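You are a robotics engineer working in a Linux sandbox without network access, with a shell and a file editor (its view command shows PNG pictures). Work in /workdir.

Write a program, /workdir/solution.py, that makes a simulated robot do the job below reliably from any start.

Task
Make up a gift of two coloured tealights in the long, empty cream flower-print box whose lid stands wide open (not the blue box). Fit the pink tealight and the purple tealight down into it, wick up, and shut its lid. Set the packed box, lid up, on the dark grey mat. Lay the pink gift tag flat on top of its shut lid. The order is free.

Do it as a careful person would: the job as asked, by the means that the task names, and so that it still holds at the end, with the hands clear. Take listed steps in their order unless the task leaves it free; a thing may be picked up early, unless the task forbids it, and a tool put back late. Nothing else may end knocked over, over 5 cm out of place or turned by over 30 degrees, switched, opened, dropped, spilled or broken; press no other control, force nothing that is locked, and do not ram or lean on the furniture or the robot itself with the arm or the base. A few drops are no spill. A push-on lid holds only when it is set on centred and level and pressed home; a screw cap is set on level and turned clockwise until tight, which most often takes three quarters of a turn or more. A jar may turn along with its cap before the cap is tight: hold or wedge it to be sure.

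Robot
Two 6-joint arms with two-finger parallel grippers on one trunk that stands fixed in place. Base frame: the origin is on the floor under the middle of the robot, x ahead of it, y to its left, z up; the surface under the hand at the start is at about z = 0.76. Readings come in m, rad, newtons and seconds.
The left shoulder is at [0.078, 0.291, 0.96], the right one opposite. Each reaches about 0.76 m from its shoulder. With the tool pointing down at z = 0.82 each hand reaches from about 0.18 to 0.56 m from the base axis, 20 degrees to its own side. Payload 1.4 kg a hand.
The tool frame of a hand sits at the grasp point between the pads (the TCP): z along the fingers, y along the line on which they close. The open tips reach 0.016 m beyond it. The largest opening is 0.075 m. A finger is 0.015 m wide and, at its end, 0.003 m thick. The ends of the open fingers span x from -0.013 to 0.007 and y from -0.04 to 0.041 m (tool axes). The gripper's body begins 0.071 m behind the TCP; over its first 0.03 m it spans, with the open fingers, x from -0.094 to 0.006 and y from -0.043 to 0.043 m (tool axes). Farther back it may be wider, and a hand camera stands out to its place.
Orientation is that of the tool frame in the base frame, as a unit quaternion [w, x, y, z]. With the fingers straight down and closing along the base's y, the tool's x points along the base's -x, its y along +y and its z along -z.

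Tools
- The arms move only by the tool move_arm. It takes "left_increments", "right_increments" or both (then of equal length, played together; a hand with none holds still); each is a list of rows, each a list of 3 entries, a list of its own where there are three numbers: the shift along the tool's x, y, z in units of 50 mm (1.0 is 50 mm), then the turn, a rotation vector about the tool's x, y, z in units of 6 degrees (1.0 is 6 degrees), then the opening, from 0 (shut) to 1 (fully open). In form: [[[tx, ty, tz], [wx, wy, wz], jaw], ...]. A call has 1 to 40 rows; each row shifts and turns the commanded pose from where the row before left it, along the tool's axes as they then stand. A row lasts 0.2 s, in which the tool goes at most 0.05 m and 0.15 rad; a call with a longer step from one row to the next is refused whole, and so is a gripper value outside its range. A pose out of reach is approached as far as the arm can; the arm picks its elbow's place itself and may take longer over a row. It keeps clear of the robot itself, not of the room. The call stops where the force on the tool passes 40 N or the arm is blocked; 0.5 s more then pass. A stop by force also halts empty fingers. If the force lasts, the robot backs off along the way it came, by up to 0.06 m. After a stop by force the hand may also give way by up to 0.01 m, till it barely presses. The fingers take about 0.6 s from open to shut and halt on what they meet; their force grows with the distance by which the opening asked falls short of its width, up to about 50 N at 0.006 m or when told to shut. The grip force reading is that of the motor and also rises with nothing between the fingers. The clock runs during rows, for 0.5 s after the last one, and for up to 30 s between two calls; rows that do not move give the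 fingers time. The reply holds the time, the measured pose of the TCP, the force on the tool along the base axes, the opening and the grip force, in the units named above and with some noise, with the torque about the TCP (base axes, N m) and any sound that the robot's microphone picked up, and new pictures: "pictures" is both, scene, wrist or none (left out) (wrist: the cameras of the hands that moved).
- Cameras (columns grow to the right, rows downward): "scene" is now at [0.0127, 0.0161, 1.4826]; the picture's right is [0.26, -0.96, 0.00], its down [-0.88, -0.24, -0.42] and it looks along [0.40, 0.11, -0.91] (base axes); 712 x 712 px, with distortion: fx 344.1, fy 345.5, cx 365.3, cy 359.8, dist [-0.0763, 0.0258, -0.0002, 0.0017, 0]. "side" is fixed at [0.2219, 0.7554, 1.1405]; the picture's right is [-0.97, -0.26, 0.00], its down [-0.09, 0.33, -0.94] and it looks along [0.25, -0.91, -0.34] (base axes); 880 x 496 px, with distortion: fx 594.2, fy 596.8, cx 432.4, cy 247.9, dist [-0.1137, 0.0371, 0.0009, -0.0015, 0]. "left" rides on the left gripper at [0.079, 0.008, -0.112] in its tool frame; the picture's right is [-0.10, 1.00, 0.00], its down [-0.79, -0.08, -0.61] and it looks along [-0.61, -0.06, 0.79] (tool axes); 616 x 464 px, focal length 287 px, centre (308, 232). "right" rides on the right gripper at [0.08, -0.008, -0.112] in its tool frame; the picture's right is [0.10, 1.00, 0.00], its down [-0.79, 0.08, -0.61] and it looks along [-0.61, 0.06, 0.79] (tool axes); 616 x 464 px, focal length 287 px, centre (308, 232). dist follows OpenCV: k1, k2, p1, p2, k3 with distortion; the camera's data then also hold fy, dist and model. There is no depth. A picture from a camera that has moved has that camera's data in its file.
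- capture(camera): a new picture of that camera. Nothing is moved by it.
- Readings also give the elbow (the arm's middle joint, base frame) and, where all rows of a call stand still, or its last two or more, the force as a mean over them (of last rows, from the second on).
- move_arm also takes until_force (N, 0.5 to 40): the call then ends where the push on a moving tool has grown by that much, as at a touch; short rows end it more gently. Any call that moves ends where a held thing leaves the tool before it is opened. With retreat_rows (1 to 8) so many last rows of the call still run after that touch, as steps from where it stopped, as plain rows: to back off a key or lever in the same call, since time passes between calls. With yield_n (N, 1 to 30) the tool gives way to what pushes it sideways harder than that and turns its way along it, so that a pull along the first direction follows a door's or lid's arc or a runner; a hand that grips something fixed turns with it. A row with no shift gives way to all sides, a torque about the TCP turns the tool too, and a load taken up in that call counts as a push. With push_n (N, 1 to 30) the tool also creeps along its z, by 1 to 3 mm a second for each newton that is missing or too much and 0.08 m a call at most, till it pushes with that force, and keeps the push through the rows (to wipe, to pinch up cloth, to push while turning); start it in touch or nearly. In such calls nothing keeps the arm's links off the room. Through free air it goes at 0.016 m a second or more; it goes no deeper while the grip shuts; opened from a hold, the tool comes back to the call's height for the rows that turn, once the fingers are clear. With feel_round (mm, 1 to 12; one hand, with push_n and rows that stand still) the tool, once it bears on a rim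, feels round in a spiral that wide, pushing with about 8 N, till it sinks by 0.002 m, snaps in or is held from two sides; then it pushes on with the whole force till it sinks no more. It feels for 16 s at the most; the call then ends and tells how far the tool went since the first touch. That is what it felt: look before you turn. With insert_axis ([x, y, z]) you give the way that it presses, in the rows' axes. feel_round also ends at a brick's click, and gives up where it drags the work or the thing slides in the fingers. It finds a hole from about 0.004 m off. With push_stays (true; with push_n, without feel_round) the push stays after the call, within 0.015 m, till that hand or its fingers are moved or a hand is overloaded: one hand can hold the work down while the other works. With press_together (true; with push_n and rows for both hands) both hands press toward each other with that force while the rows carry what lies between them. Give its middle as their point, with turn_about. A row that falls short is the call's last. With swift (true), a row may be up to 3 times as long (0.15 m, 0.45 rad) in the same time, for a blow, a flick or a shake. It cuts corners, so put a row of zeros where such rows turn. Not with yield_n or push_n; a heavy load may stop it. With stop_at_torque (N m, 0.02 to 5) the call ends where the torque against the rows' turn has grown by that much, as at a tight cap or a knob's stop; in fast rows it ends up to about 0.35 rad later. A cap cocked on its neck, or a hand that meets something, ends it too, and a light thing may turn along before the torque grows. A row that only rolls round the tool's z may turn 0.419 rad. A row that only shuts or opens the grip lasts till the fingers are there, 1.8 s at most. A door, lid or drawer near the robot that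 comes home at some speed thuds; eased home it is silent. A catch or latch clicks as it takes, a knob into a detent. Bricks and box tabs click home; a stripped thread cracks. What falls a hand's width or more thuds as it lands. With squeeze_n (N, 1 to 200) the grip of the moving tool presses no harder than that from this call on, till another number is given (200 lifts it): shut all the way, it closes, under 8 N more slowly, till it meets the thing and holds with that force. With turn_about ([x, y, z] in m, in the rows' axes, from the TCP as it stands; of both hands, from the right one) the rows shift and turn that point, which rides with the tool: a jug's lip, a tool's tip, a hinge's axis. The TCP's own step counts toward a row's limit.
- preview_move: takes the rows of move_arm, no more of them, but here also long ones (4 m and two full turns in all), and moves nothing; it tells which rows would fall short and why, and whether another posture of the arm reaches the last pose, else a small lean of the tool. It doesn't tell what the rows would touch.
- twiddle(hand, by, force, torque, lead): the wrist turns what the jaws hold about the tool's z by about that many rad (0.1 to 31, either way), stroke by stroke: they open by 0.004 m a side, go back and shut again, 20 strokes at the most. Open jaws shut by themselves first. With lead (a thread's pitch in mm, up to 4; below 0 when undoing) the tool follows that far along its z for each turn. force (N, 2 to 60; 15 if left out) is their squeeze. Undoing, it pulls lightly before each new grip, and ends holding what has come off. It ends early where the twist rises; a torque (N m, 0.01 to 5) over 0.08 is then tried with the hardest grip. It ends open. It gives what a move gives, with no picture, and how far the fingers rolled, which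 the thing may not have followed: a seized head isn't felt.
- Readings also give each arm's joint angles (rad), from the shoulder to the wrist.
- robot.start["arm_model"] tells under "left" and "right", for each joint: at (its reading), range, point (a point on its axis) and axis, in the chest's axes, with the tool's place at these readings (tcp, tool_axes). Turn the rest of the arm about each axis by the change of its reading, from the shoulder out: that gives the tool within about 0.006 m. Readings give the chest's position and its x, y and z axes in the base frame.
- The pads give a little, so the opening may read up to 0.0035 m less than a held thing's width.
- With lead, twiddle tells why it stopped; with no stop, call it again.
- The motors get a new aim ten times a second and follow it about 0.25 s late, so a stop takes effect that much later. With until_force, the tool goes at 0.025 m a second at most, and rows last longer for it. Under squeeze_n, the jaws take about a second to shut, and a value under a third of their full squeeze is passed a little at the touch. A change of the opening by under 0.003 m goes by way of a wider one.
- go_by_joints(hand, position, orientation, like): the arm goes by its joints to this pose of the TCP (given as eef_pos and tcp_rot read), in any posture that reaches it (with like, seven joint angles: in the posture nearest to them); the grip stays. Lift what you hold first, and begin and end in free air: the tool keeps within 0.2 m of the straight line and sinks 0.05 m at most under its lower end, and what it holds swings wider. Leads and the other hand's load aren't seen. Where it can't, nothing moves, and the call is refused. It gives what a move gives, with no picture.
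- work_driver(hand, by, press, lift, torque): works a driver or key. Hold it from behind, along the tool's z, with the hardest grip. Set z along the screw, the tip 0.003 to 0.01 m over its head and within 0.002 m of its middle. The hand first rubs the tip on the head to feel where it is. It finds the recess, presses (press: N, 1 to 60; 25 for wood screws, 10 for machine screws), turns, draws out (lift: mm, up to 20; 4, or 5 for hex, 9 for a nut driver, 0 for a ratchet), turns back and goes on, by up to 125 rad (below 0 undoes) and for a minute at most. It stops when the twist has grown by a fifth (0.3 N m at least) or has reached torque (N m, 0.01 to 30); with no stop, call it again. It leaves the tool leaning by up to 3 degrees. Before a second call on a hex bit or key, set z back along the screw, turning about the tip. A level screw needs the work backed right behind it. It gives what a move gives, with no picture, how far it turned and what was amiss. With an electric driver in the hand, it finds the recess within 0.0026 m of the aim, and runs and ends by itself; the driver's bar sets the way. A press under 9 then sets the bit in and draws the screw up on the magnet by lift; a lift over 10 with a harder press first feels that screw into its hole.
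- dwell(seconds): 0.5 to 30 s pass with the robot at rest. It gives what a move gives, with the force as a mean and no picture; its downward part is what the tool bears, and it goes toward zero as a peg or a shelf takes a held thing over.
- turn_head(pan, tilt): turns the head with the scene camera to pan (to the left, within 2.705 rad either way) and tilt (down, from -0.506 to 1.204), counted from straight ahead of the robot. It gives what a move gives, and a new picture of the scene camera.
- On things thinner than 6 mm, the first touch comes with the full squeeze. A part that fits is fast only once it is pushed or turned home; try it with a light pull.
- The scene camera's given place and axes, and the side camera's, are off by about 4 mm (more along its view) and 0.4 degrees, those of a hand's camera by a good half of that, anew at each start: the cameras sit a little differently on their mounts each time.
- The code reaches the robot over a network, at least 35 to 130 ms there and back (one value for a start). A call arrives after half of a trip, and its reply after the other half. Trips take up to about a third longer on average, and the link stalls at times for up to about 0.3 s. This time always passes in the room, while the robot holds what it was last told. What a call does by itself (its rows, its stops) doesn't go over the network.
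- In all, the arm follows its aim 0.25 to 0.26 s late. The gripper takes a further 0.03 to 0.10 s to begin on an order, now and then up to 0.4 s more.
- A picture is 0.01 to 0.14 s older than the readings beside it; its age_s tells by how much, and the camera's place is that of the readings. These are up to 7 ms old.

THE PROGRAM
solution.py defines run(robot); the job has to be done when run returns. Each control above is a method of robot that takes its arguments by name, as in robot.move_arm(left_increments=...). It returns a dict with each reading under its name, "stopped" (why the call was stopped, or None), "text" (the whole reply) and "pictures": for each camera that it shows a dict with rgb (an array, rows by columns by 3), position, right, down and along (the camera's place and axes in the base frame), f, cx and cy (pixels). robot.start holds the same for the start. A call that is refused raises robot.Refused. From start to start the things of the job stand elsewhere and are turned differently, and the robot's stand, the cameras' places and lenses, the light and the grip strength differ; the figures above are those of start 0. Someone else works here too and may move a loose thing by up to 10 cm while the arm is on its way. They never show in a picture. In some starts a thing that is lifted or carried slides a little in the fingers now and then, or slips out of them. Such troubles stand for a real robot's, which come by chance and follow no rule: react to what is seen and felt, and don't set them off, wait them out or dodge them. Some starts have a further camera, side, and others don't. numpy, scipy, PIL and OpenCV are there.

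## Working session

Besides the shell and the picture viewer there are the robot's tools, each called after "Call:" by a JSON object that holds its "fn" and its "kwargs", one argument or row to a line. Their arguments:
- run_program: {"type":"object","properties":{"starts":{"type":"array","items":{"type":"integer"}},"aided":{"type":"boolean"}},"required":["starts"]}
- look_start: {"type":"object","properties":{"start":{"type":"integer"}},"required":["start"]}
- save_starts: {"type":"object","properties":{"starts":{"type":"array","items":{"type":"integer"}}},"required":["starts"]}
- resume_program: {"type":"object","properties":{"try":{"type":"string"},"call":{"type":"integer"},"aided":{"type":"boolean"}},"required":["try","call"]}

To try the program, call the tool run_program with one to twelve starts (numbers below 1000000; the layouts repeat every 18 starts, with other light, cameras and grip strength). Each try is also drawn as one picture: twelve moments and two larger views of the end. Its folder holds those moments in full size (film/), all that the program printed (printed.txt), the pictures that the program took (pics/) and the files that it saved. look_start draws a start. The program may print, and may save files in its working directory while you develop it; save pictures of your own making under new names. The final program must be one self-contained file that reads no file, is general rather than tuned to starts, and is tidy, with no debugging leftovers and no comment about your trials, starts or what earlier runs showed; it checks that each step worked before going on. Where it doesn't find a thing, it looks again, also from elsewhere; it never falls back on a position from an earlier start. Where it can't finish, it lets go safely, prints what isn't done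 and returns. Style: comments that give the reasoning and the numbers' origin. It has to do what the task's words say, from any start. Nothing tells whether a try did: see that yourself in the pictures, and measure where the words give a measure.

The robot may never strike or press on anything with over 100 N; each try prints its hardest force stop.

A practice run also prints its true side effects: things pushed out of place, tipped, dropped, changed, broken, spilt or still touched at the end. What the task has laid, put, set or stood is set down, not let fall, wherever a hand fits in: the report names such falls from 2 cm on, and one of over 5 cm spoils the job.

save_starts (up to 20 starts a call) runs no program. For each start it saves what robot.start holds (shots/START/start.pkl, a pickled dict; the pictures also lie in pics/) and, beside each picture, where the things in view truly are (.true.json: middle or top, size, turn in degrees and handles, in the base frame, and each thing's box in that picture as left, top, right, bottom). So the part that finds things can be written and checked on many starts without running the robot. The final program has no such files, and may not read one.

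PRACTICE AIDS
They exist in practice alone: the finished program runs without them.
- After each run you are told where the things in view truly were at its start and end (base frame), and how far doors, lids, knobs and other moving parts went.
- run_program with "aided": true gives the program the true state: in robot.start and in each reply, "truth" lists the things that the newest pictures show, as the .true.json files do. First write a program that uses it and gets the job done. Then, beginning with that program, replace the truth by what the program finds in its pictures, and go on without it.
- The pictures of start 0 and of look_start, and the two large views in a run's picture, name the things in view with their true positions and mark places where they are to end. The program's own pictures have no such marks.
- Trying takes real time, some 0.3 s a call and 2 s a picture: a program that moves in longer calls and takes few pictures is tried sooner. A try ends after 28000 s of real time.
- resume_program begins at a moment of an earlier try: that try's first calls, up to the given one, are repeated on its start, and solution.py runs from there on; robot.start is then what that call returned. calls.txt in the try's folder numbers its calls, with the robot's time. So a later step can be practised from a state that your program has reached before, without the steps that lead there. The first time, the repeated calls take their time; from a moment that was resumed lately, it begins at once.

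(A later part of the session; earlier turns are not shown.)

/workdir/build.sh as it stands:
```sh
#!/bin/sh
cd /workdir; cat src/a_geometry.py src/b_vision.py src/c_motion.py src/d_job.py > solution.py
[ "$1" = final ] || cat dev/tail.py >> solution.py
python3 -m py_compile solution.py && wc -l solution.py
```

```bash
cd /workdir && sed -n 330,630p src/b_vision.py
```

```text
        best_heading[score > best] = heading
        best = np.maximum(best, score)
    inner = cells[pad:-pad, pad:-pad]
    best[inner[..., 0] < CHEST_PLATE[0]] = -1       # the plate is as dark as the mat
    best[np.min([np.linalg.norm(inner - shoulder(side)[:2], axis=2) for side in SIDES], axis=0) > REACH] = -1
    found = []
    for _ in range(3):
        i, j = np.unravel_index(best.argmax(), best.shape)
        found.append((float(best[i, j]), pose((*cells[i + pad, j + pad], foot), Z * best_heading[i, j])))
        cv2.circle(best, (int(j), int(i)), round(0.008 / step if kind == "box" else 0.02 / step), -1, -1)
    return found


# ---------------------------------------------------------------------------------------------
# The filter: the arms' errors, the cameras' mounts and the things' poses in one state
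# ---------------------------------------------------------------------------------------------

# Spreads before anything is seen. Arm: six joint offsets (the tool is "2 to 6 degrees" off), the
# shoulder's shift and tilt, the sag of three joints under the arm's weight, and a last shift and
# turn for the play in the gears, which holds only near one posture.
ARM_SPREAD = [0.03] * 6 + [0.006] * 3 + [0.015] * 2 + [0.012] * 3 + [0.0012] * 3 + [0.005] * 3
PLAY = slice(14, 20)
HAND_MOUNT_SPREAD = [0.002, 0.002, 0.003] + [0.003] * 3
MOUNT_SPREAD = {"scene": [0.004, 0.004, 0.006] + [0.007] * 3,
                "left": HAND_MOUNT_SPREAD, "right": HAND_MOUNT_SPREAD}

Fit = namedtuple("Fit", "world support seen surprise")


class World:
    """What is believed. A thing's state is a small shift and turn from its anchor, and a lid angle."""

    def __init__(self, lid=LID_OPEN):
        parts = {("arm", side): ARM_SPREAD for side in SIDES}
        parts.update({("mount", camera): spread for camera, spread in MOUNT_SPREAD.items()})
        parts.update({name: [0] * 7 for name in THINGS})
        parts["swell"] = [1]        # of a whole outline in one picture, in standard deviations
        self.index, start = {}, 0
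        for key, spread in parts.items():
            self.index[key] = np.arange(start, start + len(spread))
            start += len(spread)
        self.state = np.zeros(start)
        self.state[self.index["box"][6]] = lid      # it is exactly 0 once the lid has caught
        self.cov = np.diag(np.concatenate(list(parts.values())) ** 2)
        self.anchor = {}        # in the base frame; for a held thing in its holder's tool frame
        self.holder = {}
        self.last_q = {}

    def fork(self):
        return copy.deepcopy(self)

    def part(self, key):
        return self.state[self.index[key]]

    def reset(self, key, values, spread):
        index = self.index[key]
        self.state[index] = values
        self.cov[index], self.cov[:, index] = 0, 0
        self.cov[index, index] = spread ** 2

    # ----- arms and cameras

    def joint_errors(self, side, q):
        """Offsets, and sag in proportion to each joint's lever (0.3 m counts as one)."""
        errors = self.part(("arm", side))
        hand = 0.17 * math.sin(q[1] + q[2] + q[3])
        forearm = hand + FOREARM * math.sin(q[1] + q[2] - FOREARM_BEND)
        levers = np.array([forearm + UPPER_ARM * math.sin(q[1]) - 0.35, forearm - 0.2, hand]) / 0.3
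        return errors[:6] + np.concatenate([[0], errors[11:14] * levers, [0, 0]])

    def shoulder_error(self, side):
        errors = self.part(("arm", side))
        return pose(shoulder(side) + errors[6:9], (*errors[9:11], 0)) @ pose(-shoulder(side))

    def play(self, side):
        errors = self.part(("arm", side))[PLAY]
        return pose(errors[:3], errors[3:])

    def tool(self, side, q):
        """Where the tool truly is at these readings."""
        return self.shoulder_error(side) @ forward(side, q + self.joint_errors(side, q)) @ self.play(side)

    def readings(self, side, tool, reserve=0.004):
        """The readings at which the tool truly has this pose, and the reach to spare.

        A reserve of 4 mm keeps the elbow bent by 14 degrees, well over its error. Straighter than
        that, the robot may lean the hand to get there.
        """
        q, spare = backward(side, inverse(self.shoulder_error(side)) @ tool @ inverse(self.play(side)), reserve)
        return q - self.joint_errors(side, q - self.joint_errors(side, q)), spare

    def camera(self, view):
        errors = self.part(("mount", view.camera))
        frame = view.given
        if view.q is not None:
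            frame = self.tool(view.camera, view.q) @ inverse(forward(view.camera, view.q)) @ frame
        return frame @ pose(errors[:3], errors[3:])

    def note_posture(self, side, q):
        """The play is forgotten as the joints move on: most of it within half a radian."""
        keep = math.exp(-np.linalg.norm(q - self.last_q.get(side, q)) / 0.4)
        index = self.index["arm", side][PLAY]
        self.state[index] *= keep
        self.cov[index] *= keep
        self.cov[:, index] *= keep
        self.cov[index, index] += (1 - keep ** 2) * np.array(ARM_SPREAD[PLAY]) ** 2
        self.last_q[side] = q

    def set_lid(self, angle):
        index = self.index["box"][6]
        self.state[index], self.cov[index], self.cov[:, index] = angle, 0, 0
        self.cov[index, index] = 0.1 ** 2 * (angle != 0)

    def let_lid_swing(self):
        """An open lid sways by some degrees at the lightest touch."""
        index = self.index["box"][6]
        self.cov[index, index] += 0.04 ** 2 * (self.lid != 0)

    # ----- things

    def put(self, name, frame, spread, lid=None, holder=None):
        """Believe a thing to be at frame, give or take spread (shift, turn and lid, in its axes)."""
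        lid = self.lid if lid is None else lid
        free = [1] * 5 + [name not in LIGHTS, name == "box" and lid != 0]
        self.reset(name, [0] * 6 + [lid], np.array(spread) * free)
        self.anchor[name] = frame
        self.holder[name] = holder

    def forget(self, name):
        self.anchor.pop(name, None)
        self.holder.pop(name, None)

    @property
    def lid(self):
        return self.part("box")[6]

    def hold(self, name):
        """A thing's pose in the frame of its anchor's parent: the base, or the tool that holds it."""
        state = self.part(name)
        return self.anchor[name] @ pose(state[:3], state[3:6])

    def thing(self, name):
        side = self.holder[name]
        return self.hold(name) if side is None else self.tool(side, self.last_q[side]) @ self.hold(name)

    def gap(self, points, skip=None):
        """The least distance from these points to a thing that lies on the desk.

        An open lid gives way at a touch, so it counts as standing at its stop.
        """
        least, lid = 1.0, LID_STOP if self.lid > 100 * DEG else self.lid
        for name in self.anchor:
            if name != skip and self.holder[name] is None:
                local = apply(inverse(self.thing(name)), points)
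                if np.linalg.norm(local, axis=1).min() < 0.15:      # no thing is so large
                    for frame, half in blocks(name, lid):
                        outside = np.maximum(np.abs(apply(inverse(frame), local)) - half, 0)
                        least = min(least, np.linalg.norm(outside, axis=1).min())
        return least

    def resting(self, name, place):
        """How a thing comes to lie at a place: on the lowest plane that clears what is under it.

        The grid pad is not mapped, so the desk counts as half way up to it.
        """
        level = pose((*place[:2, 3], TABLE), Z * yaw_of(place))
        if name == "mat":
            return level
        size = {"box": BOX, "tag": TAG}.get(name, [1.8 * LIGHT_RADIUS] * 3)     # a square of the disc's area
        foot = np.mgrid[-0.5:0.5:25j, -0.5:0.5:25j, :1].reshape(3, -1).T * size
        heights = np.full(len(foot), PAD / 2)
        for other, size in [("mat", MAT)] + [("box", SHUT_BOX)] * (name == "tag" and not self.lid):
            if other in self.anchor:        # an overlap of 3 mm may be no more than an error
                frame = self.thing(other)
                over = np.abs(apply(inverse(frame) @ level, foot)[:, :2]) < np.array(size[:2]) / 2 - 0.003
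                heights[over.all(axis=1)] = frame[2, 3] + size[2] - TABLE
        slopes = np.mgrid[-20:21, -20:21].reshape(2, -1).T * 0.04
        middles = (heights - slopes @ foot[:, :2].T).max(axis=1)
        best = (middles + 0.002 * np.hypot(*slopes.T)).argmin()     # of equals, the most level
        return level @ pose(Z * middles[best], np.cross((*np.arctan(slopes[best]), 0), Z))

    def supposing(self, name, place):
        """A copy of the belief in which a thing lies roughly at this place."""
        world, frame = self.fork(), self.resting(name, place)
        slant = tilt_of(frame)      # what leans on an edge may well have slid down it
        height, tilt = (0.0005, 0.004) if name == "mat" else (0.003 + 0.01 * slant, 0.03 + 0.4 * slant)
        world.put(name, frame, (0.02, 0.02, height, tilt, tilt, 0.2, 0.1))
        return world

    def is_guessed(self, name):
        """No picture has shown the thing since it was supposed somewhere."""
        return self.cov.diagonal()[self.index[name][:2]].min() > 0.015 ** 2

    def hidden(self, view, points, name):
        """Which of these points of one thing lie outside the picture or behind something."""
        camera = self.camera(view)
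        result = view.pick(view.clear, view.project(camera, points)) < 0.99
        if name in LIGHTS and self.holder[name] == view.camera:
            result[:] = False       # it lies between the pads, as does the camera
        result |= behind(pose(Z * (CHEST_PLATE[2] - 0.03)), (*CHEST_PLATE[:2], 0.035), camera[:3, 3], points)
        for other in self.anchor:
            if other != name or name == "box":
                for frame, half in blocks(other, self.lid):
                    grown = np.array(half) + (0 if other == name else (0.002, 0.002, 0))
                    result |= behind(self.thing(other) @ frame, grown, camera[:3, 3], points)
        return result

    def fit(self, view, name, reaches, rank=0):
        """Pull a copy of the belief onto a thing's edges (an iterated Kalman update).

        reaches are the ever shorter distances, in pixels, within which edges are sought. The
        result tells the share of the expected edge points that were found, how many those were,
        and how far the belief had to bend (squared, in standard deviations).
        """
        world = self.fork()
        active = [self.index["swell"], self.index["mount", view.camera]]
        if name != "fingers":
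            active.append(self.index[name])
            if view.q is not None and self.holder[name] is None:
                active.append(self.index["arm", view.camera])
        active = np.concatenate(active)
        active = active[self.cov[active, active] > 0]

        def frame():
            return world.tool(view.camera, view.q) if name == "fingers" else world.thing(name)

        def pixels(points, on_lid):
            local = with_lid(points + outward * world.part("swell"), on_lid, world.lid)
            return view.project(world.camera(view), apply(frame(), local))

        eye = apply(inverse(frame()), world.camera(view)[:3, 3])
        if name == "fingers":
            points, directions, on_lid = sample_edges(finger_outline(view.opening), 0.0015)
        else:
            points, directions, on_lid = sample_edges(outline(name, eye, world.lid), 0.004)
            seen = ~world.hidden(view, apply(frame(), with_lid(points, on_lid, world.lid)), name)
            points, directions, on_lid = points[seen], directions[seen], on_lid[seen]
        # Blur moves a coloured outline in or out by half a pixel; a tealight's rim, which may or
        # may not mirror the wax, by 0.4 mm more.
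        pixel = np.linalg.norm(eye) / view.focal[0]
        swell = 0 if name in ("box", "fingers") else pixel / 2 + 0.0004 * (name in LIGHTS)
        outward = np.cross(directions, Z) * swell
        if len(points) < 10:
            return Fit(self, 0.0, len(points), 0.0)
        # Neighbouring points share their errors: all of them together count as some eight
        # measurements of 0.35 pixels each.
        variance = 0.35 ** 2 * len(points) / 8
        prior = self.cov[np.ix_(active, active)]
        # Only its short ends tell where the open box lies along itself, so they count for two fifths.
        ends = (np.abs(directions[:, 0]) < 0.5) & (name == "box" and world.lid != 0)
        shares = np.where(ends, np.clip(2 / 3 * (~ends).sum() / max(ends.sum(), 1), 1, 6), 1)
        shares /= shares.sum()
        for reach in reaches:
            here = pixels(points, on_lid)
            tangents = pixels(points + directions * 1e-4, on_lid) - here
            normals = tangents[:, ::-1] * (1, -1) / np.linalg.norm(tangents, axis=1)[:, None]
            gaps = view.find_edges(name, here, normals, reach, shares, rank if reach == reaches[0] else 0)
            found = np.isfinite(gaps)
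            targets = here + normals * np.nan_to_num(gaps)[:, None]
            slopes = np.zeros((len(points), len(active)))
            for column, k in enumerate(active):
                world.state[k] += 1e-4
                slopes[:, column] = ((pixels(points, on_lid) - here) * normals).sum(axis=1) / 1e-4
                world.state[k] -= 1e-4
            aims = np.nan_to_num(gaps) + slopes @ (world.state - self.state)[active]
            misses = np.nan_to_num(gaps)
            for scale in (reach, reach / 2, reach / 3):     # stray edges lose their weight
                weights = found / variance / (1 + (misses / max(scale, 0.8)) ** 2) ** 2
                information = slopes.T @ (slopes * weights[:, None])
                system = np.eye(len(active)) + information @ prior
                pull = np.linalg.solve(system, slopes.T @ (weights * aims))
                misses = aims - slopes @ prior @ pull
            world.state = self.state + self.cov[:, active] @ pull
            world.state[self.index["box"][6]] = min(world.lid, LID_STOP)
        world.cov = self.cov - self.cov[:, active] @ np.linalg.solve(system, information) @ self.cov[active]
        world.cov = (world.cov + world.cov.T) / 2
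        misses = ((targets - pixels(points, on_lid)) * normals).sum(axis=1)
        met = found & (np.abs(misses) < max(1.3, 0.0013 / pixel))     # the card has two edges 1 mm apart
        world.reset("swell", 0, 1)
        return Fit(world, met @ shares, len(points), pull @ prior @ pull)

    def blur(self, view, name):
        """By how many pixels a thing's middle may be off in this view (one standard deviation)."""
        active = np.flatnonzero(self.cov.diagonal() > 0)

        def middle():
            return view.project(self.camera(view), self.thing(name)[:3, 3])

        here, slopes = middle(), np.zeros((2, len(self.state)))
        for k in active:
            self.state[k] += 1e-4
            slopes[:, k] = (middle() - here) / 1e-4
            self.state[k] -= 1e-4
        return math.sqrt(np.trace(slopes @ self.cov @ slopes.T))
```

```bash
cd /workdir && ./build.sh final && awk 'length>115{print FILENAME": "FNR": "length}' solution.py; grep -n "_say\|truth\|open(\|pickle" solution.py; python3 -m pyflakes solution.py 2>&1 | head; cp solution.py dev/final_v4.py; rm -rf dev/src_v4; cp -r src dev/src_v4
```

```text
1785 solution.py
1313:            if not is_good(fit) and name == "box" and self.lid_open():
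1338:        if not is_good(fits[-1]) and name == "box" and self.lid_open():
1579:    def lid_open(self):
1600:        if not goals and self.lid_open():
1743:        steps = [("bringing the open box within reach", self.set_box, at_hand or not self.lid_open())]
1746:        steps += [("shutting the lid", self.shut_lid, not self.lid_open()),
python3.13: No module named pyflakes
```

Call:
{"fn": "run_program", "kwargs": {
  "starts": [1036,1037,1038,1039,1040,1041,1042,1043,1044,1045,1046,1047]
}}

```text
start 1036: the program ran to its end; ended at 320 s after 118 calls; force stops 0; side effects: none; picture: runs/070_start1036/film.png
truly, at the start (base frame, m): tealight middle [0.505, -0.08, 0.772], turned -81.0 degrees; flowered gift box top [0.535, 0.055, 0.766], turned 99.0 degrees; tealight middle [0.628, 0.331, 0.767], turned 129.0 degrees; flowered gift box lid middle [0.505, 0.05, 0.805], turned to 120.2 degrees (shut 0.0, open 135.0); flowered gift box middle [0.535, 0.055, 0.774], turned 99.0 degrees; piercing mat top [0.312, 0.04, 0.769], turned 88.0 degrees; chipboard tag middle [0.413, -0.183, 0.761], turned -10.0 degrees; piercing mat middle [0.312, 0.04, 0.764], turned 92.0 degrees; peach paper sheet middle [0.545, -0.4, 0.76], its own corners [[0.467, -0.298, 0.761], [0.475, -0.508, 0.76], [0.623, -0.502, 0.76], [0.615, -0.292, 0.76]], 100% lying open; ribbon middle [0.6, 0.137, 0.771], its own corners [[0.57, 0.152, 0.776], [0.57, 0.152, 0.767], [0.581, 0.107, 0.767], [0.58, 0.107, 0.776]], 13% lying open; peach ribbon spool middle [0.602, 0.137, 0.771], turned -90.0 degrees; powdered tag middle [0.505, -0.625, 0.761], turned -85.0 degrees; chipboard tag middle [0.515, 0.4, 0.761], turned -82.0 degrees; grid pad middle [0.62, 0.002, 0.762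], turned -90.0 degrees; paper piercer middle [0.632, 0.034, 0.77], turned -64.0 degrees; chipboard tag middle [0.59, 0.41, 0.761], turned -96.0 degrees
truly, at the end (base frame, m): tealight middle [0.288, 0.067, 0.777], turned -82.0 degrees; flowered gift box top [0.31, 0.042, 0.77], turned -46.0 degrees; tealight middle [0.333, 0.018, 0.777], turned 172.0 degrees; flowered gift box lid middle [0.308, 0.04, 0.788], turned to -0.0 degrees (shut 0.0, open 135.0); flowered gift box middle [0.31, 0.042, 0.778], turned -46.0 degrees; piercing mat top [0.312, 0.04, 0.769], turned 88.0 degrees; chipboard tag middle [0.31, 0.04, 0.79], turned -46.0 degrees; powdered tag middle [0.505, -0.625, 0.761], turned -85.0 degrees; chipboard tag middle [0.515, 0.4, 0.761], turned -82.0 degrees; score board middle [0.55, 0.604, 0.767], turned -90.0 degrees
truly, parts that move: flowered gift box lid turns from 0 (shut) to 135 (open) degrees: 120.2 at the start, -0 to 130.2 on the way, -0 at the end; punch lever turns from 0 (shut) to 20 (open) degrees: -0 at the start, -0 to -0 on the way, -0 at the end
The gift is made up.

start 1037: the program ran to its end; ended at 311 s after 115 calls; force stops 0; side effects: none; picture: runs/070_start1037/film.png
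truly, at the start (base frame, m): tealight middle [0.515, -0.069, 0.772], turned 41.0 degrees; flowered gift box top [0.485, 0.055, 0.766], turned 99.0 degrees; tealight middle [0.415, 0.28, 0.767], turned 1.0 degrees; flowered gift box lid middle [0.455, 0.05, 0.805], turned to 120.2 degrees (shut 0.0, open 135.0); flowered gift box middle [0.485, 0.055, 0.774], turned 99.0 degrees; piercing mat top [0.279, 0.166, 0.769], turned -136.0 degrees; chipboard tag middle [0.281, 0.011, 0.761], turned -32.0 degrees; piercing mat middle [0.279, 0.166, 0.764], turned -132.0 degrees; ribbon middle [0.55, 0.137, 0.771], its own corners [[0.52, 0.152, 0.776], [0.52, 0.152, 0.767], [0.531, 0.107, 0.767], [0.53, 0.107, 0.776]], 13% lying open; peach ribbon spool middle [0.552, 0.137, 0.771], turned -90.0 degrees; peach paper sheet middle [0.495, -0.4, 0.76], its own corners [[0.417, -0.298, 0.761], [0.425, -0.508, 0.76], [0.573, -0.502, 0.76], [0.565, -0.293, 0.76]], 100% lying open; chipboard tag middle [0.465, 0.4, 0.761], turned -82.0 degrees; paper piercer middle [0.582, 0.034, 0.77], turned -64.0 degrees; grid pad middle [0.57, 0.002, 0.762], turned -90.0 degrees; powdered tag middle [0.455, -0.625, 0.761], turned -85.0 degrees; chipboard tag middle [0.54, 0.41, 0.761], turned -96.0 degrees
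truly, at the end (base frame, m): tealight middle [0.308, 0.15, 0.777], turned 69.0 degrees; flowered gift box top [0.278, 0.167, 0.77], turned -30.0 degrees; tealight middle [0.251, 0.182, 0.777], turned 109.0 degrees; flowered gift box lid middle [0.276, 0.165, 0.788], turned to -0.0 degrees (shut 0.0, open 135.0); flowered gift box middle [0.278, 0.167, 0.778], turned -30.0 degrees; piercing mat top [0.279, 0.166, 0.769], turned -136.0 degrees; chipboard tag middle [0.279, 0.167, 0.79], turned -29.0 degrees; powdered tag middle [0.455, -0.625, 0.761], turned -85.0 degrees; chipboard tag middle [0.465, 0.4, 0.761], turned -82.0 degrees; score board middle [0.5, 0.604, 0.767], turned -90.0 degrees; peach paper sheet middle [0.495, -0.4, 0.76], its own corners [[0.417, -0.298, 0.761], [0.425, -0.508, 0.76], [0.573, -0.502, 0.76], [0.565, -0.293, 0.76]], 100% lying open; heat tile middle [0.5, -0.76, 0.763], turned -90.0 degrees
truly, parts that move: flowered gift box lid turns from 0 (shut) to 135 (open) degrees: 120.2 at the start, -0 to 133.5 on the way, -0 at the end; green gift box lid turns from 0 (shut) to 135 (open) degrees: -0 at the start, -0 to -0 on the way, -0 at the end
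The gift is made up.

start 1038: the program ran to its end; ended at 334 s after 123 calls; force stops 0; side effects: none; picture: runs/070_start1038/film.png
truly, at the start (base frame, m): tealight middle [0.511, -0.118, 0.772], turned -130.0 degrees; flowered gift box top [0.535, 0.005, 0.766], turned 99.0 degrees; tealight middle [0.616, 0.258, 0.767], turned 136.0 degrees; flowered gift box lid middle [0.505, 0.0, 0.805], turned to 120.2 degrees (shut 0.0, open 135.0); flowered gift box middle [0.535, 0.005, 0.774], turned 99.0 degrees; piercing mat top [0.342, 0.154, 0.769], turned 154.0 degrees; chipboard tag middle [0.312, -0.112, 0.761], turned -147.0 degrees; piercing mat middle [0.342, 0.154, 0.764], turned 158.0 degrees; ribbon middle [0.6, 0.087, 0.771], its own corners [[0.57, 0.102, 0.776], [0.57, 0.102, 0.767], [0.581, 0.057, 0.767], [0.58, 0.057, 0.776]], 13% lying open; peach ribbon spool middle [0.602, 0.087, 0.771], turned -90.0 degrees; chipboard tag middle [0.515, 0.35, 0.761], turned -82.0 degrees; peach paper sheet middle [0.545, -0.45, 0.76], its own corners [[0.467, -0.348, 0.761], [0.475, -0.558, 0.76], [0.623, -0.552, 0.76], [0.615, -0.343, 0.76]], 100% lying open; grid pad middle [0.62, -0.048, 0.762], turned -90.0 degrees; paper piercer middle [0.632, -0.016, 0.77], turned -64.0 degrees; chipboard tag middle [0.59, 0.36, 0.761], turned -96.0 degrees; powdered tag middle [0.505, -0.675, 0.761], turned -85.0 degrees
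truly, at the end (base frame, m): tealight middle [0.318, 0.169, 0.777], turned -111.0 degrees; flowered gift box top [0.345, 0.155, 0.77], turned -28.0 degrees; tealight middle [0.376, 0.139, 0.777], turned -164.0 degrees; flowered gift box lid middle [0.344, 0.152, 0.788], turned to -0.0 degrees (shut 0.0, open 135.0); flowered gift box middle [0.345, 0.155, 0.778], turned -28.0 degrees; piercing mat top [0.342, 0.154, 0.769], turned 154.0 degrees; chipboard tag middle [0.346, 0.155, 0.79], turned 153.0 degrees; powdered tag middle [0.505, -0.675, 0.761], turned -85.0 degrees; score board middle [0.55, 0.554, 0.767], turned -90.0 degrees
truly, parts that move: flowered gift box lid turns from 0 (shut) to 135 (open) degrees: 120.2 at the start, -0 to 125.3 on the way, -0 at the end; green gift box lid turns from 0 (shut) to 135 (open) degrees: -0 at the start, -0 to -0 on the way, -0 at the end; punch lever turns from 0 (shut) to 20 (open) degrees: -0 at the start, -0 to -0 on the way, -0 at the end
The gift is made up.

start 1039: the program ran to its end; ended at 365 s after 143 calls; force stops 0; side effects: none; picture: runs/070_start1039/film.png
truly, at the start (base frame, m): tealight middle [0.559, -0.169, 0.772], turned -171.0 degrees; flowered gift box top [0.585, -0.045, 0.766], turned 99.0 degrees; tealight middle [0.488, 0.176, 0.767], turned -36.0 degrees; flowered gift box lid middle [0.555, -0.05, 0.805], turned to 120.2 degrees (shut 0.0, open 135.0); flowered gift box middle [0.585, -0.045, 0.774], turned 99.0 degrees; piercing mat top [0.318, 0.025, 0.769], turned -168.0 degrees; chipboard tag middle [0.286, -0.159, 0.761], turned 110.0 degrees; piercing mat middle [0.318, 0.025, 0.764], turned -164.0 degrees; ribbon middle [0.65, 0.037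, 0.771], its own corners [[0.62, 0.052, 0.776], [0.62, 0.052, 0.767], [0.631, 0.007, 0.767], [0.63, 0.007, 0.776]], 13% lying open; chipboard tag middle [0.565, 0.3, 0.761], turned -82.0 degrees; peach ribbon spool middle [0.652, 0.037, 0.771], turned -90.0 degrees; peach paper sheet middle [0.595, -0.5, 0.76], its own corners [[0.517, -0.398, 0.761], [0.525, -0.608, 0.76], [0.672, -0.602, 0.76], [0.665, -0.393, 0.76]], 100% lying open; powdered tag middle [0.555, -0.725, 0.761], turned -85.0 degrees; grid pad middle [0.67, -0.098, 0.762], turned -90.0 degrees; chipboard tag middle [0.64, 0.31, 0.761], turned -96.0 degrees; paper piercer middle [0.682, -0.066, 0.77], turned -64.0 degrees
truly, at the end (base frame, m): tealight middle [0.296, 0.053, 0.777], turned -143.0 degrees; flowered gift box top [0.322, 0.026, 0.77], turned -46.0 degrees; tealight middle [0.345, 0.003, 0.777], turned 56.0 degrees; flowered gift box lid middle [0.32, 0.024, 0.788], turned to -0.0 degrees (shut 0.0, open 135.0); flowered gift box middle [0.322, 0.026, 0.778], turned -46.0 degrees; piercing mat top [0.318, 0.025, 0.769], turned -168.0 degrees; chipboard tag middle [0.322, 0.025, 0.79], turned 134.0 degrees
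truly, parts that move: flowered gift box lid turns from 0 (shut) to 135 (open) degrees: 120.2 at the start, -0 to 135 on the way, -0 at the end
Looking afresh: the left arm stopped: stopped in row 13 (left hand): the held thing left the tool; the commanded pose is now the measured one
Looking afresh: the right arm stopped: stopped in row 5 (right hand): the held thing left the tool; the commanded pose is now the measured one
The gift is made up.

start 1040: the program ran to its end; ended at 382 s after 148 calls; force stops 0; side effects: none; picture: runs/070_start1040/film.png
truly, at the start (base frame, m): tealight middle [0.529, -0.073, 0.772], turned 167.0 degrees; flowered gift box top [0.535, 0.055, 0.766], turned 99.0 degrees; tealight middle [0.453, 0.317, 0.767], turned 124.0 degrees; flowered gift box lid middle [0.505, 0.05, 0.805], turned to 120.2 degrees (shut 0.0, open 135.0); flowered gift box middle [0.535, 0.055, 0.774], turned 99.0 degrees; piercing mat top [0.342, 0.151, 0.769], turned 117.0 degrees; chipboard tag middle [0.411, -0.086, 0.761], turned 82.0 degrees; piercing mat middle [0.342, 0.151, 0.764], turned 121.0 degrees; ribbon middle [0.6, 0.137, 0.771], its own corners [[0.57, 0.152, 0.776], [0.57, 0.152, 0.767], [0.581, 0.107, 0.767], [0.58, 0.107, 0.776]], 13% lying open; peach ribbon spool middle [0.602, 0.137, 0.771], turned -90.0 degrees; peach paper sheet middle [0.545, -0.4, 0.76], its own corners [[0.467, -0.298, 0.761], [0.475, -0.508, 0.76], [0.623, -0.502, 0.76], [0.615, -0.293, 0.76]], 100% lying open; chipboard tag middle [0.515, 0.4, 0.761], turned -82.0 degrees; powdered tag middle [0.505, -0.625, 0.761], turned -85.0 degrees; paper piercer middle [0.632, 0.034, 0.77], turned -64.0 degrees; grid pad middle [0.62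, 0.002, 0.762], turned -90.0 degrees; chipboard tag middle [0.59, 0.41, 0.761], turned -96.0 degrees
truly, at the end (base frame, m): tealight middle [0.371, 0.137, 0.777], turned -153.0 degrees; flowered gift box top [0.345, 0.151, 0.77], turned -30.0 degrees; tealight middle [0.313, 0.169, 0.777], turned -176.0 degrees; flowered gift box lid middle [0.343, 0.149, 0.788], turned to -0.0 degrees (shut 0.0, open 135.0); flowered gift box middle [0.345, 0.151, 0.778], turned -30.0 degrees; piercing mat top [0.342, 0.151, 0.769], turned 117.0 degrees; chipboard tag middle [0.345, 0.151, 0.79], turned 150.0 degrees; powdered tag middle [0.505, -0.625, 0.761], turned -85.0 degrees; chipboard tag middle [0.515, 0.4, 0.761], turned -82.0 degrees; score board middle [0.55, 0.604, 0.767], turned -90.0 degrees
truly, parts that move: flowered gift box lid turns from 0 (shut) to 135 (open) degrees: 120.2 at the start, -0 to 132.5 on the way, -0 at the end
Looking afresh: the left arm stopped: stopped in row 1 (left hand): the held thing left the tool; the commanded pose is now the measured one
Looking afresh: the left arm stopped: stopped in row 5 (left hand): the held thing left the tool; the commanded pose is now the measured one
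The gift is made up.

start 1041: the program ran to its end; ended at 354 s after 134 calls; force stops 0; side effects: none; picture: runs/070_start1041/film.png
truly, at the start (base frame, m): tealight middle [0.537, -0.075, 0.772], turned 9.0 degrees; flowered gift box top [0.509, 0.052, 0.766], turned 77.0 degrees; tealight middle [0.644, 0.338, 0.767], turned 102.0 degrees; flowered gift box lid middle [0.479, 0.058, 0.805], turned to 120.9 degrees (shut 0.0, open 135.0); flowered gift box middle [0.509, 0.052, 0.774], turned 77.0 degrees; piercing mat top [0.297, 0.127, 0.769], turned -79.0 degrees; chipboard tag middle [0.243, -0.029, 0.761], turned -109.0 degrees; piercing mat middle [0.297, 0.127, 0.764], turned -75.0 degrees; ribbon middle [0.6, 0.137, 0.771], its own corners [[0.57, 0.152, 0.776], [0.57, 0.152, 0.767], [0.581, 0.107, 0.767], [0.58, 0.107, 0.776]], 13% lying open; peach ribbon spool middle [0.602, 0.137, 0.771], turned -90.0 degrees; chipboard tag middle [0.515, 0.4, 0.761], turned -82.0 degrees; peach paper sheet middle [0.545, -0.4, 0.76], its own corners [[0.467, -0.298, 0.761], [0.475, -0.508, 0.76], [0.623, -0.502, 0.76], [0.615, -0.293, 0.76]], 100% lying open; powdered tag middle [0.505, -0.625, 0.761], turned -85.0 degrees; chipboard tag middle [0.59, 0.41, 0.761], turned -96.0 degrees; paper piercer middle [0.632, 0.034, 0.77], turned -64.0 degrees; grid pad middle [0.62, 0.002, 0.762], turned -90.0 degrees
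truly, at the end (base frame, m): tealight middle [0.324, 0.116, 0.777], turned 41.0 degrees; flowered gift box top [0.298, 0.135, 0.77], turned -35.0 degrees; tealight middle [0.269, 0.154, 0.777], turned 158.0 degrees; flowered gift box lid middle [0.296, 0.133, 0.788], turned to -0.0 degrees (shut 0.0, open 135.0); flowered gift box middle [0.298, 0.135, 0.778], turned -35.0 degrees; piercing mat top [0.298, 0.132, 0.769], turned -81.0 degrees; chipboard tag middle [0.297, 0.137, 0.79], turned 146.0 degrees; powdered tag middle [0.505, -0.625, 0.761], turned -85.0 degrees; chipboard tag middle [0.515, 0.4, 0.761], turned -82.0 degrees; score board middle [0.55, 0.604, 0.767], turned -90.0 degrees
truly, parts that move: flowered gift box lid turns from 0 (shut) to 135 (open) degrees: 120.9 at the start, -0 to 131.5 on the way, -0 at the end; green gift box lid turns from 0 (shut) to 135 (open) degrees: -0 at the start, -0 to -0 on the way, -0 at the end; punch lever turns from 0 (shut) to 20 (open) degrees: -0 at the start, -0 to -0 on the way, -0 at the end
Looking afresh: the right arm stopped: stopped in row 35 (right hand): the held thing left the tool; the commanded pose is now the measured one
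The gift is made up.

start 1042: the program ran to its end; ended at 346 s after 119 calls; force stops 0; side effects: none; picture: runs/070_start1042/film.png
truly, at the start (base frame, m): tealight middle [0.483, -0.127, 0.772], turned -174.0 degrees; flowered gift box top [0.46, 0.0, 0.766], turned 98.0 degrees; tealight middle [0.41, 0.292, 0.767], turned -87.0 degrees; flowered gift box lid middle [0.43, -0.004, 0.805], turned to 120.9 degrees (shut 0.0, open 135.0); flowered gift box middle [0.46, 0.0, 0.774], turned 98.0 degrees; piercing mat top [0.245, 0.147, 0.769], turned 178.0 degrees; chipboard tag middle [0.238, -0.247, 0.761], turned -113.0 degrees; piercing mat middle [0.245, 0.147, 0.764], turned -178.0 degrees; ribbon middle [0.55, 0.087, 0.771], its own corners [[0.52, 0.102, 0.776], [0.52, 0.102, 0.767], [0.531, 0.057, 0.767], [0.53, 0.057, 0.776]], 13% lying open; peach ribbon spool middle [0.552, 0.087, 0.771], turned -90.0 degrees; peach paper sheet middle [0.495, -0.45, 0.76], its own corners [[0.417, -0.348, 0.761], [0.425, -0.558, 0.76], [0.573, -0.552, 0.76], [0.565, -0.343, 0.76]], 100% lying open; chipboard tag middle [0.465, 0.35, 0.761], turned -82.0 degrees; powdered tag middle [0.455, -0.675, 0.761], turned -85.0 degrees; chipboard tag middle [0.54, 0.36, 0.761], turned -96.0 degrees; paper piercer middle [0.582, -0.016, 0.77], turned -64.0 degrees; grid pad middle [0.57, -0.048, 0.762], turned -90.0 degrees
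truly, at the end (base frame, m): tealight middle [0.287, 0.129, 0.777], turned -144.0 degrees; flowered gift box top [0.255, 0.147, 0.77], turned -30.0 degrees; tealight middle [0.229, 0.163, 0.777], turned 18.0 degrees; flowered gift box lid middle [0.254, 0.145, 0.788], turned to -0.0 degrees (shut 0.0, open 135.0); flowered gift box middle [0.255, 0.147, 0.778], turned -30.0 degrees; piercing mat top [0.245, 0.147, 0.769], turned 178.0 degrees; chipboard tag middle [0.255, 0.146, 0.79], turned 150.0 degrees; powdered tag middle [0.455, -0.675, 0.761], turned -85.0 degrees; score board middle [0.5, 0.554, 0.767], turned -90.0 degrees; peach paper sheet middle [0.495, -0.45, 0.76], its own corners [[0.417, -0.348, 0.761], [0.425, -0.558, 0.76], [0.573, -0.552, 0.76], [0.565, -0.343, 0.76]], 100% lying open; chipboard tag middle [0.465, 0.35, 0.761], turned -82.0 degrees
truly, parts that move: flowered gift box lid turns from 0 (shut) to 135 (open) degrees: 120.9 at the start, -0 to 130.6 on the way, -0 at the end; green gift box lid turns from 0 (shut) to 135 (open) degrees: -0 at the start, -0 to -0 on the way, -0 at the end
The gift is made up.

start 1043: the program ran to its end; ended at 317 s after 121 calls; force stops 0; side effects: none; picture: runs/070_start1043/film.png
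truly, at the start (base frame, m): tealight middle [0.497, -0.159, 0.772], turned -180.0 degrees; flowered gift box top [0.535, -0.045, 0.766], turned 99.0 degrees; tealight middle [0.582, 0.187, 0.767], turned -4.0 degrees; flowered gift box lid middle [0.505, -0.05, 0.805], turned to 120.2 degrees (shut 0.0, open 135.0); flowered gift box middle [0.535, -0.045, 0.774], turned 99.0 degrees; piercing mat top [0.327, -0.085, 0.769], turned -18.0 degrees; chipboard tag middle [0.356, -0.209, 0.761], turned 38.0 degrees; piercing mat middle [0.327, -0.085, 0.764], turned -14.0 degrees; chipboard tag middle [0.515, 0.3, 0.761], turned -82.0 degrees; ribbon middle [0.6, 0.037, 0.771], its own corners [[0.57, 0.052, 0.776], [0.57, 0.052, 0.767], [0.581, 0.007, 0.767], [0.58, 0.007, 0.776]], 13% lying open; peach ribbon spool middle [0.602, 0.037, 0.771], turned -90.0 degrees; chipboard tag middle [0.59, 0.31, 0.761], turned -96.0 degrees; bone folder middle [0.579, -0.207, 0.768], turned -148.0 degrees; ball stylus middle [0.609, -0.232, 0.77], turned -164.0 degrees; paper piercer middle [0.632, -0.066, 0.77], turned -64.0 degrees; grid pad middle [0.62, -0.098, 0.762], turned -90.0 degrees
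truly, at the end (base frame, m): tealight middle [0.352, -0.072, 0.777], turned 116.0 degrees; flowered gift box top [0.334, -0.097, 0.77], turned -125.0 degrees; tealight middle [0.314, -0.125, 0.777], turned -26.0 degrees; flowered gift box lid middle [0.332, -0.095, 0.788], turned to -0.0 degrees (shut 0.0, open 135.0); flowered gift box middle [0.334, -0.097, 0.778], turned -125.0 degrees; piercing mat top [0.327, -0.085, 0.769], turned -18.0 degrees; chipboard tag middle [0.336, -0.094, 0.79], turned 55.0 degrees; score board middle [0.55, 0.504, 0.767], turned -90.0 degrees; powdered tag middle [0.505, -0.725, 0.761], turned -85.0 degrees; peach paper sheet middle [0.545, -0.5, 0.76], its own corners [[0.467, -0.398, 0.761], [0.475, -0.608, 0.76], [0.622, -0.602, 0.76], [0.615, -0.393, 0.76]], 100% lying open
truly, parts that move: flowered gift box lid turns from 0 (shut) to 135 (open) degrees: 120.2 at the start, -0 to 135 on the way, -0 at the end
The gift is made up.

start 1044: the program ran to its end; ended at 338 s after 119 calls; force stops 0; side effects: none; picture: runs/070_start1044/film.png
truly, at the start (base frame, m): tealight middle [0.5, -0.063, 0.772], turned -110.0 degrees; flowered gift box top [0.485, 0.055, 0.766], turned 99.0 degrees; tealight middle [0.516, 0.274, 0.767], turned -159.0 degrees; flowered gift box lid middle [0.455, 0.05, 0.805], turned to 120.2 degrees (shut 0.0, open 135.0); flowered gift box middle [0.485, 0.055, 0.774], turned 99.0 degrees; piercing mat top [0.312, 0.18, 0.769], turned 148.0 degrees; chipboard tag middle [0.333, -0.18, 0.761], turned 6.0 degrees; piercing mat middle [0.312, 0.18, 0.764], turned 152.0 degrees; peach paper sheet middle [0.495, -0.4, 0.76], its own corners [[0.417, -0.298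, 0.761], [0.425, -0.508, 0.76], [0.573, -0.502, 0.76], [0.565, -0.293, 0.76]], 100% lying open; powdered tag middle [0.455, -0.625, 0.761], turned -85.0 degrees; ribbon middle [0.55, 0.137, 0.771], its own corners [[0.52, 0.152, 0.776], [0.52, 0.152, 0.767], [0.531, 0.107, 0.767], [0.53, 0.107, 0.776]], 13% lying open; peach ribbon spool middle [0.552, 0.137, 0.771], turned -90.0 degrees; chipboard tag middle [0.465, 0.4, 0.761], turned -82.0 degrees; paper piercer middle [0.582, 0.034, 0.77], turned -64.0 degrees; grid pad middle [0.57, 0.002, 0.762], turned -90.0 degrees; rubber stamp middle [0.63, -0.44, 0.773], turned -80.0 degrees
truly, at the end (base frame, m): tealight middle [0.342, 0.177, 0.777], turned -51.0 degrees; flowered gift box top [0.312, 0.177, 0.77], turned 0.0 degrees; tealight middle [0.277, 0.177, 0.777], turned -55.0 degrees; flowered gift box lid middle [0.312, 0.174, 0.788], turned to -0.0 degrees (shut 0.0, open 135.0); flowered gift box middle [0.312, 0.177, 0.778], turned 0.0 degrees; piercing mat top [0.312, 0.18, 0.769], turned 148.0 degrees; chipboard tag middle [0.308, 0.176, 0.79], turned -180.0 degrees; powdered tag middle [0.455, -0.625, 0.761], turned -85.0 degrees; score board middle [0.5, 0.604, 0.767], turned -90.0 degrees; chipboard tag middle [0.465, 0.4, 0.761], turned -82.0 degrees; peach paper sheet middle [0.495, -0.4, 0.76], its own corners [[0.417, -0.298, 0.761], [0.425, -0.508, 0.76], [0.573, -0.502, 0.76], [0.565, -0.293, 0.76]], 100% lying open
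truly, parts that move: flowered gift box lid turns from 0 (shut) to 135 (open) degrees: 120.2 at the start, -0 to 135 on the way, -0 at the end; green gift box lid turns from 0 (shut) to 135 (open) degrees: -0 at the start, -0 to -0 on the way, -0 at the end
The gift is made up.

start 1045: the program ran to its end; ended at 413 s after 155 calls; force stops 0; side effects: none; picture: runs/070_start1045/film.png
truly, at the start (base frame, m): tealight middle [0.505, -0.08, 0.772], turned -81.0 degrees; flowered gift box top [0.508, 0.047, 0.766], turned 79.0 degrees; tealight middle [0.565, 0.287, 0.767], turned 112.0 degrees; flowered gift box lid middle [0.478, 0.053, 0.805], turned to 120.9 degrees (shut 0.0, open 135.0); flowered gift box middle [0.508, 0.047, 0.774], turned 79.0 degrees; piercing mat top [0.303, 0.227, 0.769], turned 165.0 degrees; chipboard tag middle [0.313, -0.185, 0.761], turned -28.0 degrees; piercing mat middle [0.303, 0.227, 0.764], turned 169.0 degrees; peach paper sheet middle [0.545, -0.4, 0.76], its own corners [[0.467, -0.298, 0.761], [0.475, -0.508, 0.76], [0.623, -0.502, 0.76], [0.615, -0.293, 0.76]], 100% lying open; powdered tag middle [0.505, -0.625, 0.761], turned -85.0 degrees; ribbon middle [0.6, 0.137, 0.771], its own corners [[0.57, 0.152, 0.776], [0.57, 0.152, 0.767], [0.581, 0.107, 0.767], [0.58, 0.107, 0.776]], 13% lying open; peach ribbon spool middle [0.602, 0.137, 0.771], turned -90.0 degrees; chipboard tag middle [0.515, 0.4, 0.761], turned -82.0 degrees; grid pad middle [0.62, 0.002, 0.762], turned -90.0 degrees; paper piercer middle [0.632, 0.034, 0.77], turned -64.0 degrees; bone folder middle [0.579, -0.107, 0.768], turned -148.0 degrees
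truly, at the end (base frame, m): tealight middle [0.27, 0.234, 0.777], turned 8.0 degrees; flowered gift box top [0.3, 0.225, 0.77], turned -13.0 degrees; tealight middle [0.33, 0.219, 0.777], turned 180.0 degrees; flowered gift box lid middle [0.299, 0.223, 0.788], turned to -0.0 degrees (shut 0.0, open 135.0); flowered gift box middle [0.3, 0.225, 0.778], turned -13.0 degrees; piercing mat top [0.303, 0.227, 0.769], turned 165.0 degrees; chipboard tag middle [0.301, 0.225, 0.79], turned -14.0 degrees; powdered tag middle [0.505, -0.625, 0.761], turned -85.0 degrees; piercing mat middle [0.303, 0.227, 0.764], turned 169.0 degrees
truly, parts that move: flowered gift box lid turns from 0 (shut) to 135 (open) degrees: 120.9 at the start, -0 to 135 on the way, -0 at the end
Looking afresh: the tag is not where it was
Looking afresh: the right arm stopped: stopped in row 5 (right hand): the held thing left the tool; the commanded pose is now the measured one
The gift is made up.

start 1046: the program ran to its end; ended at 356 s after 135 calls; force stops 0; side effects: none; picture: runs/070_start1046/film.png
truly, at the start (base frame, m): tealight middle [0.531, -0.074, 0.772], turned 103.0 degrees; flowered gift box top [0.535, 0.055, 0.766], turned 99.0 degrees; tealight middle [0.477, 0.305, 0.767], turned 62.0 degrees; flowered gift box lid middle [0.505, 0.05, 0.805], turned to 120.2 degrees (shut 0.0, open 135.0); flowered gift box middle [0.535, 0.055, 0.774], turned 99.0 degrees; piercing mat top [0.269, 0.147, 0.769], turned 17.0 degrees; chipboard tag middle [0.258, -0.053, 0.761], turned -119.0 degrees; piercing mat middle [0.269, 0.147, 0.764], turned 21.0 degrees; chipboard tag middle [0.515, 0.4, 0.761], turned -82.0 degrees; peach paper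 sheet middle [0.545, -0.4, 0.76], its own corners [[0.467, -0.298, 0.761], [0.475, -0.508, 0.76], [0.623, -0.502, 0.76], [0.615, -0.293, 0.76]], 100% lying open; ribbon middle [0.6, 0.137, 0.771], its own corners [[0.57, 0.152, 0.776], [0.57, 0.152, 0.767], [0.581, 0.107, 0.767], [0.58, 0.107, 0.776]], 13% lying open; peach ribbon spool middle [0.602, 0.137, 0.771], turned -90.0 degrees; powdered tag middle [0.505, -0.625, 0.761], turned -85.0 degrees; chipboard tag middle [0.59, 0.41, 0.761], turned -96.0 degrees; paper piercer middle [0.632, 0.034, 0.77], turned -64.0 degrees; grid pad middle [0.62, 0.002, 0.762], turned -90.0 degrees
truly, at the end (base frame, m): tealight middle [0.296, 0.124, 0.777], turned 116.0 degrees; flowered gift box top [0.272, 0.147, 0.77], turned -46.0 degrees; tealight middle [0.25, 0.171, 0.777], turned 106.0 degrees; flowered gift box lid middle [0.27, 0.145, 0.788], turned to -0.0 degrees (shut 0.0, open 135.0); flowered gift box middle [0.272, 0.147, 0.778], turned -46.0 degrees; piercing mat top [0.269, 0.147, 0.769], turned 17.0 degrees; chipboard tag middle [0.272, 0.147, 0.79], turned 134.0 degrees; powdered tag middle [0.505, -0.625, 0.761], turned -85.0 degrees
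truly, parts that move: flowered gift box lid turns from 0 (shut) to 135 (open) degrees: 120.2 at the start, -0 to 127.8 on the way, -0 at the end; green gift box lid turns from 0 (shut) to 135 (open) degrees: -0 at the start, -0 to -0 on the way, -0 at the end
Looking afresh: the tag is not where it was
Looking afresh: the right arm stopped: stopped in row 5 (right hand): the held thing left the tool; the commanded pose is now the measured one
The gift is made up.

start 1047: the program ran to its end; ended at 385 s after 135 calls; force stops 0; side effects: none; picture: runs/070_start1047/film.png
truly, at the start (base frame, m): tealight middle [0.491, -0.064, 0.772], turned -26.0 degrees; flowered gift box top [0.485, 0.055, 0.766], turned 99.0 degrees; tealight middle [0.519, 0.277, 0.767], turned -45.0 degrees; flowered gift box lid middle [0.455, 0.05, 0.805], turned to 120.2 degrees (shut 0.0, open 135.0); flowered gift box middle [0.485, 0.055, 0.774], turned 99.0 degrees; piercing mat top [0.235, 0.105, 0.769], turned 104.0 degrees; chipboard tag middle [0.298, -0.228, 0.761], turned 66.0 degrees; piercing mat middle [0.235, 0.105, 0.764], turned 108.0 degrees; bone folder middle [0.529, -0.106, 0.768], turned -148.0 degrees; ribbon middle [0.55, 0.137, 0.771], its own corners [[0.52, 0.152, 0.776], [0.52, 0.152, 0.767], [0.531, 0.107, 0.767], [0.53, 0.107, 0.776]], 13% lying open; peach ribbon spool middle [0.552, 0.137, 0.771], turned -90.0 degrees; ball stylus middle [0.559, -0.132, 0.77], turned -164.0 degrees; grid pad middle [0.57, 0.002, 0.762], turned -90.0 degrees; chipboard tag middle [0.465, 0.4, 0.761], turned -82.0 degrees; paper piercer middle [0.582, 0.034, 0.77], turned -64.0 degrees; tape runner middle [0.635, -0.178, 0.773], turned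 6.0 degrees
truly, at the end (base frame, m): tealight middle [0.283, 0.086, 0.777], turned 4.0 degrees; flowered gift box top [0.253, 0.101, 0.77], turned -27.0 degrees; tealight middle [0.224, 0.115, 0.777], turned 18.0 degrees; flowered gift box lid middle [0.252, 0.099, 0.788], turned to -0.0 degrees (shut 0.0, open 135.0); flowered gift box middle [0.253, 0.101, 0.778], turned -27.0 degrees; piercing mat top [0.235, 0.105, 0.769], turned 104.0 degrees; chipboard tag middle [0.25, 0.102, 0.79], turned -27.0 degrees; powdered tag middle [0.455, -0.625, 0.761], turned -85.0 degrees; chipboard tag middle [0.465, 0.4, 0.761], turned -82.0 degrees; score board middle [0.5, 0.604, 0.767], turned -90.0 degrees; peach paper sheet middle [0.495, -0.4, 0.76], its own corners [[0.417, -0.298, 0.761], [0.425, -0.508, 0.76], [0.573, -0.502, 0.76], [0.565, -0.292, 0.76]], 100% lying open
truly, parts that move: flowered gift box lid turns from 0 (shut) to 135 (open) degrees: 120.2 at the start, -0 to 134.6 on the way, -0 at the end; green gift box lid turns from 0 (shut) to 135 (open) degrees: -0 at the start, -0 to -0 on the way, -0 at the end
Looking afresh: the pink is not where it was
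Looking afresh: the right arm stopped: stopped in row 19 (right hand): the held thing left the tool; the commanded pose is now the measured one
Looking afresh: the right arm stopped: stopped in row 4 (right hand): the held thing left the tool; the commanded pose is now the measured one
The gift is made up.
```

```bash
cd /workdir && cmp solution.py dev/final_v4.py && echo same && ls runs | tail -13 && ls runs/070_start1047 runs/070_start1047/film && cat dev/mont.py
```

```text
same
069_start532
070_start1036
070_start1037
070_start1038
070_start1039
070_start1040
070_start1041
070_start1042
070_start1043
070_start1044
070_start1045
070_start1046
070_start1047
runs/070_start1047:
calls.txt
film
film.png
pics
printed.txt
solution.py

runs/070_start1047/film:
00_0s.png
01_12s.png
02_55s.png
03_79s.png
04_107s.png
05_134s.png
06_169s.png
07_201s.png
08_249s.png
09_285s.png
10_345s.png
11_385s.png
import cv2,sys,numpy as np
out,cols,scale=sys.argv[1],int(sys.argv[2]),float(sys.argv[3])
ims=[]
for f in sys.argv[4:]:
    i=cv2.imread(f);i=cv2.resize(i,None,fx=scale,fy=scale,interpolation=cv2.INTER_AREA if scale<1 else cv2.INTER_CUBIC)
    cv2.putText(i,f.split('/')[-1][:-4],(3,12),0,0.45,(0,255,255),1);ims.append(i)
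H=max(i.shape[0] for i in ims);W=max(i.shape[1] for i in ims)
R=(len(ims)+cols-1)//cols
M=np.zeros((H*R,W*cols,3),np.uint8)
for k,i in enumerate(ims): M[k//cols*H:k//cols*H+i.shape[0],k%cols*W:k%cols*W+i.shape[1]]=i
cv2.imwrite(out,M)
```

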